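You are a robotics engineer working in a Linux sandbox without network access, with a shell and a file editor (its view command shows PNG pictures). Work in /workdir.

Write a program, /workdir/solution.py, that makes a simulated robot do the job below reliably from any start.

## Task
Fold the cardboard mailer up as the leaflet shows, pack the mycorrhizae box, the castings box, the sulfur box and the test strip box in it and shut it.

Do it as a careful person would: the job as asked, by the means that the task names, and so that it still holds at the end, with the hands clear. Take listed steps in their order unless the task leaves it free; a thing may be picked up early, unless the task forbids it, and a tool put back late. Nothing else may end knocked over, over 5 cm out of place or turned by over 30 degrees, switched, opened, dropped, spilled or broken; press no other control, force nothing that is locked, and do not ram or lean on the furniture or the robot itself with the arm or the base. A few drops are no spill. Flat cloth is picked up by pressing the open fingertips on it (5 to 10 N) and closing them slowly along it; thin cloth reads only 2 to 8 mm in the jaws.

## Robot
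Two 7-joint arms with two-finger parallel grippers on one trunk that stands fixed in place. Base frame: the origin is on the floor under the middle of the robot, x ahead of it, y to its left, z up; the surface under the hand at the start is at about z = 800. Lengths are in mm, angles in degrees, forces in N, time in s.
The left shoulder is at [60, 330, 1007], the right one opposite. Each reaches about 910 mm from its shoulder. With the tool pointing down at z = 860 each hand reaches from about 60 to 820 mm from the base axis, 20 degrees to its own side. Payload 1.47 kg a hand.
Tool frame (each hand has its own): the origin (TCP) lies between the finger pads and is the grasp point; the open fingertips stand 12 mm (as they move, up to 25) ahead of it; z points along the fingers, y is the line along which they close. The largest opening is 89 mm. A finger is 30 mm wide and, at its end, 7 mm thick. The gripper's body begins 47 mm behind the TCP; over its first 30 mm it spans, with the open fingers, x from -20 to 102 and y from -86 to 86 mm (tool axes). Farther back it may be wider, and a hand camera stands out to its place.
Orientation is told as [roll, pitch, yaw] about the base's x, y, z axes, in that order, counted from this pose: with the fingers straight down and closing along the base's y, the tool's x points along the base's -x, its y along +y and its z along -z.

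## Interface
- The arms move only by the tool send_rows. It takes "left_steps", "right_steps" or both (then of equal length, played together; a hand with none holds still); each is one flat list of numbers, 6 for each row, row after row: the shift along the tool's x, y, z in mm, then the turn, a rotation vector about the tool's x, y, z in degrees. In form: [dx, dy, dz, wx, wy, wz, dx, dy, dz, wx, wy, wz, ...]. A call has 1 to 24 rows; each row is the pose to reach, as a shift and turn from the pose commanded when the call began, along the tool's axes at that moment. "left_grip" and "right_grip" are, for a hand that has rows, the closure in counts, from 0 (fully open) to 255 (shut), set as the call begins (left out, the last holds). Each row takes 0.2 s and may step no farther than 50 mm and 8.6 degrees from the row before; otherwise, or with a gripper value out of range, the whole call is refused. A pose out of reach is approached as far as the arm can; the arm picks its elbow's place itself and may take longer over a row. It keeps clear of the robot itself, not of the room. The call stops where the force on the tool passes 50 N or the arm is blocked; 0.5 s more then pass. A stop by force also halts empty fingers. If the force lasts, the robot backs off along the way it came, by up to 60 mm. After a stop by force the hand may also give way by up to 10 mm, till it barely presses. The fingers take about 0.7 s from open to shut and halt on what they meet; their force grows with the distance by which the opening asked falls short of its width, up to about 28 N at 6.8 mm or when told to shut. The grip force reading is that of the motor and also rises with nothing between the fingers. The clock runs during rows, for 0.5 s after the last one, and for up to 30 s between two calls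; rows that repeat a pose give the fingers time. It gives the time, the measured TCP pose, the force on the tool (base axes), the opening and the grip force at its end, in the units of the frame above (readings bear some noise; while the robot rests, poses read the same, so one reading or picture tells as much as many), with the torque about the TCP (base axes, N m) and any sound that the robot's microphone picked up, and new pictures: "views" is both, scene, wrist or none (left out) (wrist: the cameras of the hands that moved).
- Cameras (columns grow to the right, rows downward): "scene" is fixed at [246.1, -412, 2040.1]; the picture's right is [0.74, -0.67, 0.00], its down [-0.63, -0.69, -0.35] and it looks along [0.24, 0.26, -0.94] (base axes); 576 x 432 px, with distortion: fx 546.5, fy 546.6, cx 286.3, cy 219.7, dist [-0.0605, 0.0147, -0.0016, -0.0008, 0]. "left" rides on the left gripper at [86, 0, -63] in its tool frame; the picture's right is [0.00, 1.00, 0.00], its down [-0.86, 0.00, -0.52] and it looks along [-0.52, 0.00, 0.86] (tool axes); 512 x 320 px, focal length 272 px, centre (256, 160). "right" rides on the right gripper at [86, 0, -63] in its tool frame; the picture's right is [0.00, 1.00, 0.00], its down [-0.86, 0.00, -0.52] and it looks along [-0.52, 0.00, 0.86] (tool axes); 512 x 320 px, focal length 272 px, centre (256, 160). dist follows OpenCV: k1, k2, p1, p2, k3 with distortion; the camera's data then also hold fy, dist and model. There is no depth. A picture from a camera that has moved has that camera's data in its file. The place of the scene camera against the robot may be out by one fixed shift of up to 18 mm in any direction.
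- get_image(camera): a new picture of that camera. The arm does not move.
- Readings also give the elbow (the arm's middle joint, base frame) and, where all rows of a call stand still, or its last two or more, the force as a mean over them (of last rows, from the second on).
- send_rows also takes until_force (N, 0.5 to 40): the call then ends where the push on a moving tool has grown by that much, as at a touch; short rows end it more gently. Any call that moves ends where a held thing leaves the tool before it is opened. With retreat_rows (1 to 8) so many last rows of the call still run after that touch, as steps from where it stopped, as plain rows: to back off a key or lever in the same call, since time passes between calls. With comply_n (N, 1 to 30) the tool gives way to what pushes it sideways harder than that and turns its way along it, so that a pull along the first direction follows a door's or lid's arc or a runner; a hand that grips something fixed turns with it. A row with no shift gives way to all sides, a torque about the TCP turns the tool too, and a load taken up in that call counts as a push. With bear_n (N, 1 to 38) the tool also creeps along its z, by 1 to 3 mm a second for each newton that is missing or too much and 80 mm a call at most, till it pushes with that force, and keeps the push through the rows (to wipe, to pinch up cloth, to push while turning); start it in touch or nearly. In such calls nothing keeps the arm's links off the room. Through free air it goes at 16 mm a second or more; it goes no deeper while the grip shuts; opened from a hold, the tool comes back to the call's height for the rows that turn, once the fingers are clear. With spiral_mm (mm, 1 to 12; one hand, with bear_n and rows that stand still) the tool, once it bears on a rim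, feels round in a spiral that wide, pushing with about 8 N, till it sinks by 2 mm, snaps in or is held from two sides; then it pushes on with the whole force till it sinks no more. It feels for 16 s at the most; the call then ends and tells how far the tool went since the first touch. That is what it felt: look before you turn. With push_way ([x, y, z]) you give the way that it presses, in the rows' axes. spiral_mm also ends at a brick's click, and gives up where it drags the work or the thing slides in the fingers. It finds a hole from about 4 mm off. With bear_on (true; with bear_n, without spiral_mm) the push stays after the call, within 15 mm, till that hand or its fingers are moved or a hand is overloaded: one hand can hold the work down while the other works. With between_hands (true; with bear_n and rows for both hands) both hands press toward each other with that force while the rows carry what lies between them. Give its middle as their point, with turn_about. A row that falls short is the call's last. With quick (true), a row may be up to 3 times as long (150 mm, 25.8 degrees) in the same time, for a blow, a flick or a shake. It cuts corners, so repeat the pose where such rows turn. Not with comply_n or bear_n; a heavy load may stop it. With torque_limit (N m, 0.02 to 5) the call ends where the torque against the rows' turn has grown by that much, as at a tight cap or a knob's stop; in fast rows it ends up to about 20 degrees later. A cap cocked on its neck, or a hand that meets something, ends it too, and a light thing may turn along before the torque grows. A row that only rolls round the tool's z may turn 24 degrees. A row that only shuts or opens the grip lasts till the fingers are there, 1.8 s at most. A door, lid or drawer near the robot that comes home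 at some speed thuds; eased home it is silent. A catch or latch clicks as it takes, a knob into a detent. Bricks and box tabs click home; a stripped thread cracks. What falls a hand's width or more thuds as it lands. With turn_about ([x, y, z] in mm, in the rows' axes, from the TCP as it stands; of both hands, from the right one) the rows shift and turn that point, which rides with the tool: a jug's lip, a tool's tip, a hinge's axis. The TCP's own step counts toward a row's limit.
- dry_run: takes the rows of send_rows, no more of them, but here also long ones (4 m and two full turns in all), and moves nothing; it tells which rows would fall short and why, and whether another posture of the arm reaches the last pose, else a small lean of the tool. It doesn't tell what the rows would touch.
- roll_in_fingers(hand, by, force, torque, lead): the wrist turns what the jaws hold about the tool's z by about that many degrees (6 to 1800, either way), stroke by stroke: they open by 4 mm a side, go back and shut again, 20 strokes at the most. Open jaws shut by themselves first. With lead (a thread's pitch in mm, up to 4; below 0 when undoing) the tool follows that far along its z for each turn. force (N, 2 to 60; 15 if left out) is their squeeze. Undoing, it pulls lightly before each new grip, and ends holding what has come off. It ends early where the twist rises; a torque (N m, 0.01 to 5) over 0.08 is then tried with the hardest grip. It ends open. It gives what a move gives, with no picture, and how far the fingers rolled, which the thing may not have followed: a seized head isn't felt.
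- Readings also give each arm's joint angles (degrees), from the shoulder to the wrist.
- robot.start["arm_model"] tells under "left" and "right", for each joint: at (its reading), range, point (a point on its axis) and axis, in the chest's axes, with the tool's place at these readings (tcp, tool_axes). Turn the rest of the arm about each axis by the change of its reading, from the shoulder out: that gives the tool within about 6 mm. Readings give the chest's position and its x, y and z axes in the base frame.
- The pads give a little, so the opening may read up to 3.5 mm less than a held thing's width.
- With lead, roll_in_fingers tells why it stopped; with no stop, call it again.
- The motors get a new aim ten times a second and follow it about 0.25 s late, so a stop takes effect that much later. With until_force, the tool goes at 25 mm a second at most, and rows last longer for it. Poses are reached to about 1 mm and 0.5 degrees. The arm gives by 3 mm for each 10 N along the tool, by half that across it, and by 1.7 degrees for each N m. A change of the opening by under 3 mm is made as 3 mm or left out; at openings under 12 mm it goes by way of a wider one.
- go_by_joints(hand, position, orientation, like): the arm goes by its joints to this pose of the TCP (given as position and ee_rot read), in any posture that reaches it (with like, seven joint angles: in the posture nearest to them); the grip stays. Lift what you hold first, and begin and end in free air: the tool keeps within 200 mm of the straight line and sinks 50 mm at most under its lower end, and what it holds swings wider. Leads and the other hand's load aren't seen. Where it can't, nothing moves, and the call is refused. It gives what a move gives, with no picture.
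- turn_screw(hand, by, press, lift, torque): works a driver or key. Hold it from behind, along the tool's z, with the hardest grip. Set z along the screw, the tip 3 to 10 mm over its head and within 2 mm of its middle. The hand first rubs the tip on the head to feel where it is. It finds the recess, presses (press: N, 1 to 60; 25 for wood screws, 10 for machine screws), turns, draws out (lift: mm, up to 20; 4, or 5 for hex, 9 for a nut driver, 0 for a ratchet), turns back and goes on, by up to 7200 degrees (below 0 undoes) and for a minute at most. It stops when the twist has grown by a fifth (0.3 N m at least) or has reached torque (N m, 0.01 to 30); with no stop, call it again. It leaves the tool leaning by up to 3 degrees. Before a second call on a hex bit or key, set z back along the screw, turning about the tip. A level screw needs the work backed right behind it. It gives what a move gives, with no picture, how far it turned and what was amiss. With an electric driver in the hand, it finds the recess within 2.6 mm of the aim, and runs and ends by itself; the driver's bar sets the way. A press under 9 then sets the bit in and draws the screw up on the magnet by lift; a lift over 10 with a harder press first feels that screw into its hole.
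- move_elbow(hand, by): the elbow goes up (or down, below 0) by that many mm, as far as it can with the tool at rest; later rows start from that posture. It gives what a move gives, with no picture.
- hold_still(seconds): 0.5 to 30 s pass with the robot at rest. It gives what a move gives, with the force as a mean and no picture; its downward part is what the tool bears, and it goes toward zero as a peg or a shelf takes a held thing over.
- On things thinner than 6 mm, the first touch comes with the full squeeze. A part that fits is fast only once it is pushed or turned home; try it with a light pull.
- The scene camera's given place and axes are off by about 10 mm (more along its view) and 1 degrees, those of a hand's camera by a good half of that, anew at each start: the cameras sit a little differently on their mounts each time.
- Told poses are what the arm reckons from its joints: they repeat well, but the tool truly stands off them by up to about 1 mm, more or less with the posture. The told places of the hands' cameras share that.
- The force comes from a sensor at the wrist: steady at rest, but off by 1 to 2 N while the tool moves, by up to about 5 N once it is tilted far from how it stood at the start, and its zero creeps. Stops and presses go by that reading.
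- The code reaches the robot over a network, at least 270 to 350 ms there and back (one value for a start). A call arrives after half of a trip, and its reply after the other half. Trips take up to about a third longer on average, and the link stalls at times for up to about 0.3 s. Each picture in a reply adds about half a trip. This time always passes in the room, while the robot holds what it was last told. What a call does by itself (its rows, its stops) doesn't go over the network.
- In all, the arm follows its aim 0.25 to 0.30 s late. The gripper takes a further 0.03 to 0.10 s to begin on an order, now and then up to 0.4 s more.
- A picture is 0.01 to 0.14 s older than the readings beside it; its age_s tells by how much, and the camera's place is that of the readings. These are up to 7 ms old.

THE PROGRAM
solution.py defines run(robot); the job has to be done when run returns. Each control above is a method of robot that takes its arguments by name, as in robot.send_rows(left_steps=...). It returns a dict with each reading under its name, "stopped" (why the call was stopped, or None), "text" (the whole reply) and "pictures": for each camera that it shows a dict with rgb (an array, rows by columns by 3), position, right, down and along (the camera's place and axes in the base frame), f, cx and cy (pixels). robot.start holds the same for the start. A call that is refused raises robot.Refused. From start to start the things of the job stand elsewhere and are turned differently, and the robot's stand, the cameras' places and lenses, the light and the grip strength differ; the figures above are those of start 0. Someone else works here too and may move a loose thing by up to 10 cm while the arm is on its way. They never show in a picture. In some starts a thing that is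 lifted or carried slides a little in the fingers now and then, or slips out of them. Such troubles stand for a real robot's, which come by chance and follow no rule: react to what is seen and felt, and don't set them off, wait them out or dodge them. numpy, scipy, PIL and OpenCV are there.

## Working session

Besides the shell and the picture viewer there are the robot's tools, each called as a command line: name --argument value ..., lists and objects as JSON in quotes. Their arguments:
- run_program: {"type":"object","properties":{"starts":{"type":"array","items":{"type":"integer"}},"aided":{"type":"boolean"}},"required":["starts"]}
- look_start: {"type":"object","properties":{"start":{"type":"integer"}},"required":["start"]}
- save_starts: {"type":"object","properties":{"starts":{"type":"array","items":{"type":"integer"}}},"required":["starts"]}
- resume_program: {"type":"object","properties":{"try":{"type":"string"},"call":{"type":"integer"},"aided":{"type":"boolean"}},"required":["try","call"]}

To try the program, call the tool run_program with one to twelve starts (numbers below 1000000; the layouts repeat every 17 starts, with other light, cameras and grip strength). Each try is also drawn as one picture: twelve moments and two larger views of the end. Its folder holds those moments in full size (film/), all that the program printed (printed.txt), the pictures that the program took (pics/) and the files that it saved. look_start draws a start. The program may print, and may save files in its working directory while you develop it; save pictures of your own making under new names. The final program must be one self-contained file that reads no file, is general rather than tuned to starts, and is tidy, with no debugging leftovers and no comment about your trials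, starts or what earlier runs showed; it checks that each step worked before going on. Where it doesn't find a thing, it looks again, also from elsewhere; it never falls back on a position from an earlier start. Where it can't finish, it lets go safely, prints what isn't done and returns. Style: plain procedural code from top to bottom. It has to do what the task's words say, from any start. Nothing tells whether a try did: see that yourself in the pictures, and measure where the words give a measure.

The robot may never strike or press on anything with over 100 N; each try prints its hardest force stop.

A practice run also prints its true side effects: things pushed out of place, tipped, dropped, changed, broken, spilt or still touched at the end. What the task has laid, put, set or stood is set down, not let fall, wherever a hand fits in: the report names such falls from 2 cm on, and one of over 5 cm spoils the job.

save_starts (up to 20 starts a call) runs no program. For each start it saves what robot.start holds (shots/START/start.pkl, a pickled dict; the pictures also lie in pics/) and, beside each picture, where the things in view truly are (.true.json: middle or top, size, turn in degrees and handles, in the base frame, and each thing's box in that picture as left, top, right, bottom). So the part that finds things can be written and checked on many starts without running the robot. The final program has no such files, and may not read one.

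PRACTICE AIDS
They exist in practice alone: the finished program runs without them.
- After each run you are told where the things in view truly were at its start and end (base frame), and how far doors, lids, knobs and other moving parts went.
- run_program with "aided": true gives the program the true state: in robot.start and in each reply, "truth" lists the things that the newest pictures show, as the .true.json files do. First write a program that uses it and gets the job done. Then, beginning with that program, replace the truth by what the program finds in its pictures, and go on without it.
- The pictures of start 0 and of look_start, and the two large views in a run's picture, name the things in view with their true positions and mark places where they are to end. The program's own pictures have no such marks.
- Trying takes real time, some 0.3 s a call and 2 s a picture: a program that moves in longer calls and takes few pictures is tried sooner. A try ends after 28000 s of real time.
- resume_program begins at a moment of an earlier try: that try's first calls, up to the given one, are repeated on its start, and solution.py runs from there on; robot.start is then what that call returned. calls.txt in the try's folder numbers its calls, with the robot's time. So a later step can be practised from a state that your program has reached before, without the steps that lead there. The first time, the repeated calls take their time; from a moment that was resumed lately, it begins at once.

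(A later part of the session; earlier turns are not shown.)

```bash
cd /workdir && cat src/d_steps.py
```

```text
# ---------------------------------------------------------------- the flat blank

def survey(robot):
    """Finds the blank and the boxes, and from views round the blank how each hand camera sits on its mount."""
    for attempt in range(3):
        KNOWN.update(x=550, y=0, yaw=0)
        if attempt:
            for s in HAND:
                swing(robot, s, tip(-250 + 70 * attempt, s * 180, 280))
        if any(search(take_view(robot, s), mailer_solids, card_tint, '', TABLE, 250, range(-48, 49, 4)) > 0.5 for s in HAND):
            break
    else:
        raise RuntimeError('the mailer is not to be seen')
    views = []
    for u, z, yaw, lean_u, lean_v in ((-90, 210, 0, 0, 5), (0, 170, 270, -10, 8), (30, 150, 90, -10, 20)):
        for s in HAND:
            swing(robot, s, turned(tip(u, s * 180, z, s * yaw, lean_u, s * lean_v), np.zeros(3), 0, 0, -KNOWN['yaw']))
        views += [take_view(robot, s) for s in HAND]
    loose = {(word, k): spread for word in HAND.values() for k, spread in enumerate([5, 5, 5, 0.6, 0.6, 0.6, 0.7, 0.7])}
    loose.update(x=20, y=20, yaw=5)
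    if fit(views, mailer_solids, card_tint, loose, (24, 16, 8, 4, 3, 3)) < 0.7:
        raise RuntimeError('the views of the flat mailer do not agree')
    for name in BOXES:
        any(find_box(view, name, (KNOWN['x'] - 20, KNOWN['y'] + s * 250), 190) for s, view in zip(HAND, views))


def square_up(robot):
    """Draws the blank nearer, square to the robot and midway between the boxes, with a finger behind each side flap."""
    sides = [[place[1] for place in PLACES.values() if s * (place[1] - KNOWN['y']) > 0] for s in HAND]
    y = (min(sides[0]) + max(sides[1])) / 2 if all(sides) else KNOWN['y']
    x = min(KNOWN['x'] - 15, max(515, KNOWN['x'] - 82))
    for s in HAND:
        swing(robot, s, tip(70, s * 175, 170, s * 90))
    move(robot, {s: [tip(68, s * 160, 10, s * 90)] for s in HAND}, 0)
    move(robot, {s: [tip(68, s * 160, -0.8, s * 90), tip(59.5, s * 154.5, -0.8, s * 90)] for s in HAND}, step=3)
    ways = {s: [] for s in HAND}
    for part in np.linspace(0, 1, 16)[1:]:
        middle = to_mailer([KNOWN['x'] + (x - KNOWN['x']) * part, KNOWN['y'] + (y - KNOWN['y']) * min(1, 2 * part), TABLE])
        for s in HAND:
            pose = turned(tip(59.5, s * 154.5, -0.8, s * 90), np.zeros(3), 0, 0, -KNOWN['yaw'] * min(1, 1.3 * part))
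            ways[s].append(shifted(pose, *middle))
    move(robot, ways, step=8)
    KNOWN.update(x=x - 3, y=y, yaw=0)
    move(robot, {s: [tip(69, s * 158, 2, s * 90), tip(69, s * 175, 120, s * 90), standby(s, s * 90)] for s in HAND})
    look(robot, 1, {})
    require(abs(KNOWN['yaw']) < 10, 'the blank does not lie square')


# ---------------------------------------------------------------- front and back walls

def raise_front_edge(robot, s):
    """Drags the front edge up with the side of a fingertip, till its crease gives enough to get a finger under it."""
    def at(u, z, lean=6):
        return tip(u, s * 30, z, s * 90, -lean, 0, (0, s * 22.5, reach(45)))

    def arc(angle):
        sine, cosine = sincos(angle)
        return at(51.2 - 149 * cosine, 149 * sine - 1, np.interp(angle, [20, 62], [6, 32]))

    go(robot, s, [at(-110, 60), at(-110, 20)], 45)
    catch_edge(robot, s, at(-110, 0), arc(0))
    go(robot, s, [arc(angle) for angle in range(2, 63, 2)])
    go(robot, s, [arc(angle) for angle in range(62, 37, -2)] + [at(-117, 65, 32)], step=8)


def fold_front(robot):
    s = -1 if KNOWN['y'] > 0 else 1

    def behind(angle):
        sine, cosine = sincos(angle)
        return tip(-52 - 40 * cosine - 8.5 * sine, s * 30, 1.5 + 40 * sine - 8.5 * cosine, s * 90,
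                   -np.interp(angle, [90, 140], [40, 30]))

    swing(robot, s, tip(-125, s * 220, 170, s * 90))
    swing(robot, -s, tip(78, -s * 10, 130, -s * 180, 12))
    if KNOWN['front'] < 30:
        hold(robot, -s, 78, -s * 10, -s * 180, 12, 0, 72)
    if KNOWN['front'] < 30 and KNOWN['back'] < 15:
        raise_front_edge(robot, s)
    else:
        go(robot, s, [tip(-125, s * 30, 65, s * 90, -35)], 0)
    go(robot, s, [tip(-115, s * 30, 16, s * 90, -35), behind(30)], 0, step=8)
    lift(robot, -s, 80)
    go(robot, -s, [tip(0, 0, 75, -s * 180, 20)])
    hold(robot, -s, 0, 0, -s * 180, 20, 0, 72, 45)
    go(robot, s, [behind(angle) for angle in range(30, 151, 5)])
    wait(robot, 10)
    go(robot, s, [behind(angle) for angle in range(140, 69, -10)] + [tip(-110, s * 30, 55, s * 90, -40), tip(-100, s * 200, 150, s * 90)])
    lift(robot, -s, 150)
    go(robot, -s, [standby(-s, -s * 180)])
    look(robot, s, {'front': 82, 'back': 24})
    require(KNOWN['front'] > 70, 'the front wall does not stand')


def under_lid(s, angle):
    """The shut fingers under the lid, which stands at this angle in line with the back wall."""
    sine, cosine = sincos(angle)
    radius, lean = np.interp(angle, [20, 60], [120, 110]), np.interp(angle, [12, 35], [50, 65])
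    v = np.interp(angle, [12, 20, 40, 60, 90, 115], [108, 104, 88, 88, 68, 55])
    gap = 1.5 + 9 * sine + (118 - v) / np.tan(np.radians(lean)) * cosine * np.interp(angle, [60, 90], [1, 0])
    place = np.array([51.5 + radius * cosine + gap * sine, s * v, max(1.5 + radius * sine - gap * cosine, 26)])
    return turned(tip(*place, s * 90, 0, s * lean, (15, 0, 25)), place, 0, 0, -s * np.interp(angle, [55, 90, 135], [0, 38, 32]))


def fold_back(robot):
    s = 1 if KNOWN['y'] > 0 else -1
    swing(robot, s, standby(s, s * 90))
    swing(robot, -s, tip(5, 0, 170, 0, -15))
    go(robot, -s, [tip(5, 0, 50, 0, -10), tip(0, 0, 18, 0, -10)], 72, step=20)
    hold(robot, -s, -15, 0, 0, -15, 0, 72)
    first = under_lid(s, 10)
    go(robot, s, [tip(60, s * 200, 130, s * 90, 0, s * 50), shifted(first, 0, s * 40, 50), shifted(first, 0, s * 25, 0), first], 0, step=20)
    go(robot, s, [under_lid(s, angle) for angle in range(15, 106, 5)])
    go(robot, s, [under_lid(s, angle) for angle in range(100, 39, -5)])
    lift(robot, -s)
    go(robot, -s, [standby(-s)])
    swing(robot, -s, standby(-s, -s * 270))
    go(robot, -s, [tip(0, -s * 160, 130, -s * 270, 0, -s * 20)])
    hold(robot, -s, 0, -s * 160, -s * 270, 0, -s * 20, 72)
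    go(robot, s, [under_lid(s, angle) for angle in [*range(45, 136, 5), 139]])
    wait(robot, 10)
    go(robot, s, [under_lid(s, angle) for angle in range(135, 54, -5)] + [shifted(under_lid(s, 55), 0, s * 70, 30), standby(s, s * 90)])
    lift(robot, -s, 150)
    go(robot, -s, [standby(-s, -s * 270)])
    look(robot, -s, {'back': 85, 'lid': 2, 'front': KNOWN['front']})
    require(KNOWN['back'] > 70, 'the back wall does not stand')


# ---------------------------------------------------------------- ears and side walls

def hold_floor(robot, s):
    swing(robot, s, standby(s))
    go(robot, s, [tip(-12, s * 110, 170, 0, -5, s * 20)])
    hold(robot, s, -12, s * 45, 0, 0, s * 20, 0, 20)


def leave_floor(robot, s):
    lift(robot, s, 150)
    go(robot, s, [standby(s)])


def fold_ears(robot, s):
    """Sweeps both ears of one side in, past their resting angle."""
    # Each pose: inward from the wall, outward from the ear's crease, lean away from the ear, lean outward.
    sweeps = {1: [(-30, 35, 20, 45), (0, 35, 15, 45), (18, 28, 0, 45), (30, 15, -12, 35), (30, -20, -18, 22)],
              -1: [(-30, 35, 20, 20), (0, 35, 18, 20), (18, 28, 8, 20), (30, 15, 0, 20), (30, -20, 0, 20)]}
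    swing(robot, s, standby(s))
    hold_floor(robot, -s)
    for end, sweep in sweeps.items():
        way = [tip(end * (53.5 - inward), s * (85 + outward), 15, 0, end * away, s * lean) for inward, outward, away, lean in sweep]
        go(robot, s, [shifted(way[0], 0, s * 80, 120), shifted(way[0], 0, s * 40, 90), shifted(way[0], end * 10, s * 10, 15), way[0]][end < 0:], 0, step=25)
        go(robot, s, way[1:], step=5, twist=5)
        wait(robot, 5)
        go(robot, s, [way[3], way[2], shifted(way[2], 0, s * 40, 90)], step=15)
    go(robot, s, [standby(s)])
    leave_floor(robot, -s)
    look(robot, s, {HAND[s] + ' front ear': 84, HAND[s] + ' back ear': 84})
    require(min(KNOWN[HAND[s] + ' front ear'], KNOWN[HAND[s] + ' back ear']) > 65, 'an ear does not stay in')


def flap_point(wall, lining, along, rim=8):
    """(inward, up) from the side wall's crease of a point along the lining; the angles count from the table."""
    return sum(length * np.array([-sincos(angle)[1], sincos(angle)[0]])
               for length, angle in ((53, wall), (6.7, wall + rim), (along, lining))) + [0, 1.5]


def at_side(s, inward, z, lean, width=0, finger=0, u=-10):
    """The outer (1) or inner (-1) fingertip, or the middle between them, at a place counted from the side wall's crease."""
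    return tip(u, s * (88.3 - inward), z, 0, 0, s * lean, (0, s * finger * width / 2, reach(width)))


def behind_lining(s, wall, bend, along, lean, u=-10):
    """The outer fingertip against the back of the lining, which is bent by so much against the wall."""
    sine, cosine = sincos(wall + bend)
    inward, z = flap_point(wall, wall + bend, along, 11)
    return at_side(s, inward - 1.5 * sine, z - 1.5 * cosine, lean, 28, 1, u)


def raise_side(robot, s):
    """Drags the side flap's edge up, takes the lining in the jaws and stands the wall up with it."""
    def edge(v, z, lean=6):
        return at_side(s, 88.3 - v, z, lean, 45, 1, -26)

    def arc(angle):
        sine, cosine = sincos(angle)
        return edge(144.5 + 46 * cosine, 46 * sine - 1, np.interp(angle, [20, 70], [6, 30]))

    def holding(wall, lining, width=0, finger=0):
        return at_side(s, *flap_point(wall, lining, 26), 90 - lining, width, finger, np.interp(wall, [0, 30], [-26, -20]))

    if KNOWN[HAND[s] + ' wall'] > 40:
        return
    (hold_floor if s < 0 else clamp_wall)(robot, -s)
    go(robot, s, [edge(203.5, 110), edge(203.5, 45)], 45)
    if KNOWN[HAND[s] + ' lining'] < 15:
        catch_edge(robot, s, edge(203.5, 0), arc(0))
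        go(robot, s, [arc(angle) for angle in range(5, 61, 5)])
        go(robot, s, [arc(50), edge(186, 38, 28)], step=8)
    go(robot, s, [edge(204, 26, 30), edge(204, 10, 30), edge(180, 12, 30), holding(0, 60, 45, 1)], step=8)
    go(robot, s, [holding(0, 60, 20, 1)] + [holding(0, 60)] * 4, 0)
    go(robot, s, [holding(wall, 60 + 0.9 * wall) for wall in range(5, 36, 5)])
    go(robot, s, [behind_lining(s, wall, 62 if wall > 35 else 56, 28, np.interp(wall, [35, 75], [0, 35]), np.interp(wall, [35, 60], [-20, -10]))
                  for wall in (35, 40, 50, 60, 70, 80, 90, 95)], 28)
    wait(robot, 5)
    go(robot, s, [behind_lining(s, wall, 55, 32, 35) for wall in (80, 65)]
       + [at_side(s, -50, 110, 35, 28, 1), at_side(s, -105, 115, 38, 40, -1), standby(s)])
    (leave_floor if s < 0 else let_go)(robot, -s)
    look(robot, s, {HAND[s] + ' wall': 55, HAND[s] + ' lining': 29})
    require(KNOWN[HAND[s] + ' wall'] > 40, 'a side wall does not rise')


def pinch_ears(robot, s):
    """Pinches both ears of one side and presses them down, which draws the front and back walls upright and holds the mailer."""
    def at(v, z, width=0):
        return tip(1.5, s * v, z, 0, -10, 0, (0, 0, reach(width)))

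    go(robot, s, [shifted(at(88, 140, 45), -30, 0, 0), at(88, 80, 45)], 45)
    go(robot, s, [at(88, 10, 45)], step=15)
    for stroke in (8.5, 4.4):
        go(robot, s, [at(85, 10)] * 3, 14)
        go(robot, s, [at(85, 21)] * 2)
        go(robot, s, [at(85, 21)] * 3, 0)
        goal, depth = present(s)[0][2] - stroke, 8
        for _ in range(6):
            missing = present(s)[0][2] - goal
            if missing < 0.5 or force_on(s)[2] > 28:
                break
            depth += min(1.1 * missing, 6)
            go(robot, s, [sunk(s, at(85, 21), depth)], step=3)
        if stroke > 8:
            ease_off(robot, s, 14)


def ease_off(robot, s, width):
    """Takes the push off what the jaws hold, then opens them."""
    pose = present(s)
    go(robot, s, [pose] * 2)
    go(robot, s, [pose] * 3, width)


def clamp_wall(robot, s, u=-5, lean=8, z=25):
    """Takes a finished side wall in the jaws and presses it onto the table."""
    pose = tip(u, s * 85, z, 0, -lean)
    go(robot, s, [shifted(pose, -40, s * 80, 110), shifted(pose, -20, 0, 65), shifted(pose, -6, 0, 38)], 28)
    go(robot, s, [pose], step=15)
    go(robot, s, [pose] * 4, 0)
    bear_down(robot, s, pose)


def let_go(robot, s):
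    ease_off(robot, s, 24)
    pose = present(s)
    go(robot, s, [shifted(pose, -6, 0, 40), shifted(pose, -30, 0, 70), standby(s)], step=25)


def roll_lining(robot, s):
    """Pushes the side wall upright and rolls its lining over the ears into the mailer."""
    sweep = [at_side(s, -58 * cosine - 6 * sine, 1.5 + 58 * sine - cosine, 40) for sine, cosine in map(sincos, range(40, 95, 5))]
    go(robot, s, [at_side(s, -100, 110, 40)] + sweep, 0, step=15)
    go(robot, s, [at_side(s, *place) for place in ((8, 55, 40), (13, 51, 40), (9, 48, 20), (4, 45, 0))], step=3, twist=5)
    wait(robot, 4)
    go(robot, s, [at_side(s, 2, 58, 0), at_side(s, -20, 75, 10), at_side(s, -40, 110, 20)], step=10)
    go(robot, s, [standby(s)])
    KNOWN[HAND[s] + ' rim'] = 55


def slanted_at(s, inward, z, lean, width=30, u=16):
    """The outer pad's lowest corner at a place counted from the side wall's crease; the wrist leans toward the robot."""
    axes = turn(-s * lean, 0, 0) @ turn(0, -45, 0) @ turn(0, 0, 180) @ DOWN
    return np.array([u, s * (88.3 - inward), z]) - axes @ [-15, -s * width / 2, reach(width)], axes


def press_tab_home(robot, s):
    """Squeezes the lining against the wall, which brings its tab over the slot, and presses the rim with the palm."""
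    clear, astride = slanted_at(s, -70, 150, 10, u=-10), slanted_at(s, -1.5, 12, 0, 10)
    swing(robot, s, clear, True)
    if KNOWN[HAND[s] + ' wall'] > 80:
        go(robot, s, [slanted_at(s, -9, 75, 0), slanted_at(s, -9, 48, 0)], 30, step=15)
    else:
        go(robot, s, [slanted_at(s, -85, 90, 30), slanted_at(s, -52, 34, 30)], 30, step=15)
        go(robot, s, [slanted_at(s, -47 * cosine - 1.5 * sine, 1.5 + 47 * sine - 1.5 * cosine, 30)
                      for sine, cosine in map(sincos, range(40, 91, 10))], step=5)
    go(robot, s, [slanted_at(s, -1.5, 45, 0), slanted_at(s, -1.5, 18, 0)], step=3, twist=5)
    heard = go(robot, s, [slanted_at(s, -1.5, z, 0, width) for z, width in ((17, 22), (16, 14), (14, 12))] + [astride], 12)
    for _ in range(5):
        heard += go(robot, s, [astride] * 4, 0)
        heard += go(robot, s, [astride] * 3, 15)
        if 'click' in heard:
            break
        heard += go(robot, s, [shifted(astride, 0, 0, -24)], step=1.5, until_force=30)
        heard += go(robot, s, [astride])
    go(robot, s, [astride] * 3, 24)
    go(robot, s, [slanted_at(s, -1.5, 70, 0, 10), clear])
    swing(robot, s, standby(s))
    return 'click' in heard


def lock_side(robot, s):
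    """Rolls a side wall over its ears and locks it, while the other hand holds the opposite side."""
    side = HAND[s]
    (pinch_ears if s < 0 else clamp_wall)(robot, -s)
    if KNOWN[side + ' rim'] < 30:
        roll_lining(robot, s)
    clicked = press_tab_home(robot, s)
    let_go(robot, -s)
    KNOWN.update({side + ' front ear': 89.4, side + ' back ear': 89.4, side + ' rim': 91, side + ' lining': 88,
                  'front': 89.5, 'back': 89.5})
    look(robot, s, {side + ' wall': 89.5})
    require(KNOWN[side + ' wall'] > (75 if clicked else 84), 'the wall springs open')


# ---------------------------------------------------------------- packing

def box_at(name):
    return to_mailer([*PLACES[name][:2], TABLE])[:2]


def lies_inside(robot, s, name):
    """Looks into the mailer for a box."""
    go(robot, s, [standby(s), tip(-15, s * 20, 150)], 89)
    view = take_view(robot, s)
    go(robot, s, [standby(s)])
    locate(view, {})
    return find_box(view, name, (KNOWN['x'], KNOWN['y']), 70) > 0.2 and np.all(np.abs(box_at(name)) < [42, 72])


def seek_box(robot, name):
    """Looks for a box on both sides of the mailer and in it. Returns the side that it is on, or 0 for inside."""
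    first = 1 if name not in PLACES or box_at(name)[1] > 0 else -1
    for u, v, z in ((-110, 230, 170), (-190, 150, 230)):
        for s in (first, -first):
            go(robot, s, [tip(u, s * v, z)], 89)
            found = find_box(take_view(robot, s), name, to_base(tip(-20, s * 220, 0))[0], 230) > 0.3
            go(robot, s, [standby(s)])
            if found and np.any(np.abs(box_at(name)) > [55, 90]):
                return 1 if box_at(name)[1] > 0 else -1
            if lies_inside(robot, s, name):
                return 0
    raise RuntimeError('it is not to be seen')


def holding_box(u, v, z, yaw, lean):
    """The fingertips round a box's ends, their lowest corner z above the table, the wrist leaning toward the camera."""
    axes = turn(0, 0, yaw) @ turn(0, -lean, 0) @ DOWN
    return np.array([u, v, z + 15 * sincos(lean)[0]]) - axes[:, 2] * reach(62), axes


def pick_box(robot, s, name, lean):
    """Takes a box by its ends and brings it to the side of the mailer."""
    heading = (s * (PLACES[name][2] - KNOWN['yaw']) + 90) % 180
    if heading < 120 and s * box_at(name)[1] - 135 * sincos(heading)[0] < 110:
        heading += 180

    def over(z):
        change = (s * (PLACES[name][2] - KNOWN['yaw']) - heading) % 180 - 90
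        return holding_box(*box_at(name), z, s * (heading + change), lean)

    def beside(z):
        return [holding_box(-58, s * 260, z, s * heading * part, lean) for part in (0, 0.5, 1)]

    go(robot, s, beside(130) + [over(110)], 89)
    for z, radius in ((60, 130), (35, 30)):
        before = box_at(name)
        require(find_box(take_view(robot, s), name, PLACES[name], radius) > 0.3, 'it is not where it was')
        require(np.linalg.norm(box_at(name) - before) < 25, 'it has been moved')
        go(robot, s, [over(z)], 89 if z > 40 else 76)
    go(robot, s, [over(8)], step=5, until_force=8)
    require(not LAST['stopped'], 'the fingers come down on something')
    go(robot, s, [over(8)] * 4, 57)
    require(opening(s) > 59, 'the jaws shut on nothing')
    go(robot, s, [over(40)] + beside(40)[::-1], step=25)
    require(opening(s) > 59, 'it has slipped out of the jaws')


def pack_box(robot, name):
    s = seek_box(robot, name)
    if s == 0:
        return
    slots = [(u, side * 33, lean) for side in (s, -s) for u, lean in ((28, 20), (-17, 6))]
    u, v, lean = next((slot for slot in slots if all(np.any(np.abs(box_at(other) - slot[:2]) > [30, 50])
                                                     for other in PLACES if other != name)), slots[1])

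    def at(u, v, z):
        return holding_box(u, v, z, 0, lean)

    pick_box(robot, s, name, lean)
    go(robot, s, [at(-50, s * 160, 80), at(min(u, 15), 0.75 * v, 80)], step=25)
    require(opening(s) > 59, 'it has slipped out of the jaws')
    go(robot, s, [at(min(u, 20), 0.8 * v, 42), at(u, v, 34), at(u, v, 24)], step=5, until_force=10)
    ease_off(robot, s, 67)
    go(robot, s, [shifted(present(s), *offset) for offset in ((0, -0.06 * v, 8), (0, -0.25 * v, 21), (-15, -0.25 * v, 90))], step=15)
    require(lies_inside(robot, s, name), 'it is not in the mailer')


# ---------------------------------------------------------------- the lid

def at_tuck(s, bend=0, lid=0, back=0):
    """The jaws round the upright tuck flap from its side, turned with it, and drawn back along the fingers."""
    pose = tip(51.5, s * (32 + 0.79 * back), 176 + 0.62 * back, s * 90, 0, s * 52)
    return turned(turned(pose, np.array([51.5, 0, 153.7]), 0, -bend, 0), np.array([51.5, 0, 54.5]), 0, -lid, 0)


def take_tuck(robot, s):
    bend = KNOWN['tuck']
    swing(robot, s, standby(s, s * 90))
    go(robot, s, [at_tuck(s, bend, back=130), at_tuck(s, bend, back=60)], 36)
    go(robot, s, [at_tuck(s, bend)], step=15)
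    go(robot, s, [at_tuck(s, bend)] * 4, 0)
    require(opening(s) > 1, 'the jaws miss the tuck flap')


def release_tuck(robot, s, bend):
    go(robot, s, [at_tuck(s, bend)] * 3, 36)
    go(robot, s, [at_tuck(s, bend, back=60), at_tuck(s, bend, back=130)], step=20)
    go(robot, s, [standby(s, s * 90)])


def crease_wing(robot, s):
    """Sweeps a wing in past its resting angle while the other hand holds the lid by its tuck flap."""
    def behind(angle, gap=1.5):
        sine, cosine = sincos(angle)
        normal = np.array([cosine, s * sine, 0])
        place = np.array([51.5 - 30 * sine, s * (77 + 30 * cosine), 122]) + gap * normal
        pose = turned(tip(*place, s * 90, 0, s * 55, (15, 0, 25)), place, 0, 0, s * np.interp(angle, [0, 60, 150], [-18, 5, 18]))
        return onto(pose, place, normal)

    swing(robot, s, standby(s, s * 90))
    take_tuck(robot, -s)
    first = behind(0, 14)
    go(robot, s, [shifted(first, 0, s * 80, 50), shifted(first, 0, s * 30, 15)], 0)
    go(robot, s, [first] + [behind(angle) for angle in range(0, 151, 10)], step=10)
    wait(robot, 8)
    go(robot, s, [behind(angle) for angle in range(140, 59, -20)] + [shifted(behind(60), 0, s * 70, 40)], step=15)
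    go(robot, s, [standby(s, s * 90)])
    release_tuck(robot, -s, KNOWN['tuck'])
    look(robot, s, {HAND[s] + ' wing': 84, 'lid': KNOWN['lid']})
    require(KNOWN[HAND[s] + ' wing'] > 70, 'the wing does not stay in')


def crease_tuck(robot):
    s = -1 if KNOWN['y'] > 0 else 1
    take_tuck(robot, s)
    clamp_wall(robot, -s, -22, 12, 30)
    go(robot, s, [at_tuck(s, bend, -bend / 9) for bend in np.linspace(KNOWN['tuck'], 96, 13)])
    wait(robot, 8)
    go(robot, s, [at_tuck(s, bend) for bend in (90, 80, 70, 60)])
    release_tuck(robot, s, 60)
    let_go(robot, -s)
    look(robot, s, {'tuck': 55, 'lid': 1})
    require(KNOWN['tuck'] > 42, 'the tuck flap does not stay bent')


def astride_lid(s, lid, tuck):
    """The nearer fingertip on the tuck flap and the farther one on or over the lid, at these angles of theirs."""
    (sine, cosine), (tuck_sine, tuck_cosine) = sincos(lid), sincos(lid + tuck)
    crease, normal = np.array([51.5 - 99.2 * sine, 0, 54.5 + 99.2 * cosine]), np.array([tuck_cosine, 0, tuck_sine])
    place = crease + 30 * np.array([-tuck_sine, 0, tuck_cosine]) + 1.5 * normal
    lean = np.degrees(np.arcsin((1.5 + (crease - place) @ [cosine, 0, sine]) / 46)) + lid - 90
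    position, axes = tip(*place, s * 90, -max(lean, -10), 0, (0, s * 23, reach(46)))
    return position + normal * max(0, -7 * s * axes[:, 1] @ normal), axes


def on_lid(s, lid, along, width):
    """The farther fingertip on the lid, this far from its hinge."""
    sine, cosine = sincos(lid)
    return tip(51.5 - along * sine + 1.5 * cosine, 0, 54.5 + along * cosine + 1.5 * sine, s * 90, 0, 0, (0, -s * width / 2, reach(width)))


def shut_lid(robot):
    """Lowers the lid, steers the tuck flap in behind the front wall and presses the lid home; the other hand backs the mailer."""
    s = -1 if KNOWN['y'] > 0 else 1

    def backing(u, v, z):
        return tip(u, -s * v, z, -s * 180, 20, -s * 20, (-15, 0, reach(72)))

    swing(robot, -s, backing(-20, 220, 160))
    go(robot, -s, [backing(90, 190, 120)], 72)
    swing(robot, s, standby(s, s * 90))
    lid, tuck = KNOWN['lid'], KNOWN['tuck']
    first = astride_lid(s, lid, tuck)
    go(robot, s, [shifted(first, -30, s * 140, 45), shifted(first, 0, 0, 25)], 46)
    go(robot, s, [first], step=8)
    go(robot, s, [astride_lid(s, *pair) for pair in np.linspace((lid, tuck), (45, 62), 10)[1:]])
    go(robot, -s, [backing(85, 60, 50), backing(70, 0, 32), backing(60, 0, 32)], step=20)
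    go(robot, -s, [backing(53.5, 0, 32)], step=3)
    go(robot, s, [astride_lid(s, *pair) for pair in ((48, 72), (51, 83), (54, 95), (57, 108))], step=3, twist=3)
    go(robot, s, [astride_lid(s, *pair) for pair in ((61, 110), (65, 108), (70, 103), (72, 102))], step=3, twist=3)
    go(robot, s, [on_lid(s, 72, 54, 70)], 70, step=4)
    go(robot, s, [on_lid(s, angle, 54, 70) for angle in (78, 84, 90, 93)], step=3)
    go(robot, s, [on_lid(s, 80, 54, 70), on_lid(s, 82, 82, 70)], step=6)
    go(robot, s, [on_lid(s, 90, 82, 70), sunk(s, on_lid(s, 90, 82, 70), 5)], step=3)
    go(robot, s, [on_lid(s, 75, 82, 70), shifted(on_lid(s, 75, 82, 70), 0, s * 40, 50), standby(s, s * 90)], step=20)
    go(robot, -s, [backing(65, 0, 36), backing(85, 80, 70), backing(40, 210, 150), standby(-s, -s * 180)], step=20)
    KNOWN.update({'tuck': 91, 'left wing': 88.7, 'right wing': 88.7})
    look(robot, s, {'lid': 89})
    require(KNOWN['lid'] > 83, 'the lid does not stay shut')


# ---------------------------------------------------------------- the job

def withdraw(robot):
    """Frees what the jaws hold and draws both hands clear of the mailer, the higher one first."""
    for s in sorted(HAND, key=lambda s: -measured(s)[0][2]):
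        try:
            ease_off(robot, s, min(opening(s) + 14, 89))
            if present(s)[0][2] < 120 or s * present(s)[0][1] < 180:
                lift(robot, s, 110)
            position, axes = present(s)
            go(robot, s, [(np.array([position[0], s * 260, max(position[2], 170)]), axes), (standby(s)[0] + [-30, s * 50, 0], axes)])
            swing(robot, s, standby(s))
        except (RuntimeError, robot.Refused) as trouble:
            print(f'The {HAND[s]} hand is not clear: {trouble}')


def carry_out(robot, words, creases, step, *arguments):
    """Does a step; where it fails, lets go, looks how its creases stand and tries again."""
    for again in range(4):
        try:
            if again and creases:
                look(robot, -1 if 'right' in creases[0] else 1, {name: KNOWN[name] for name in creases})
            step(robot, *arguments)
            return True
        except (RuntimeError, robot.Refused) as trouble:
            print(f'Could not {words}: {trouble}')
            withdraw(robot)
    return False


def run(robot):
    LAST.update(robot.start)
    AIM.update({s: measured(s) for s in HAND})
    steps = [('find the mailer', [], survey),
             ('square up the blank', ['front'], square_up),
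             ('raise the front wall', ['front', 'back'], fold_front),
             ('raise the back wall', ['back'], fold_back)]
    steps += [(f'turn in the {side} ears', [side + ' front ear', side + ' back ear'], fold_ears, s) for s, side in HAND.items()]
    for s, side in reversed(HAND.items()):
        steps += [(f'raise the {side} wall', [side + ' wall', side + ' lining'], raise_side, s),
                  (f'lock the {side} wall', [side + ' wall', side + ' lining'], lock_side, s)]
    steps += [(f'pack the {name}', [], pack_box, name) for name in BOXES]
    steps += [(f'fold the {side} wing', [side + ' wing', 'lid'], crease_wing, s) for s, side in HAND.items()]
    steps += [('fold the tuck flap', ['tuck', 'lid'], crease_tuck), ('shut the lid', ['lid', 'tuck'], shut_lid)]
    for number, step in enumerate(steps):
        if not carry_out(robot, *step):
            print('Not done:', '; '.join(words for words, *_ in steps[number:]))
            return
    print('The mailer is folded, packed and shut.')
```

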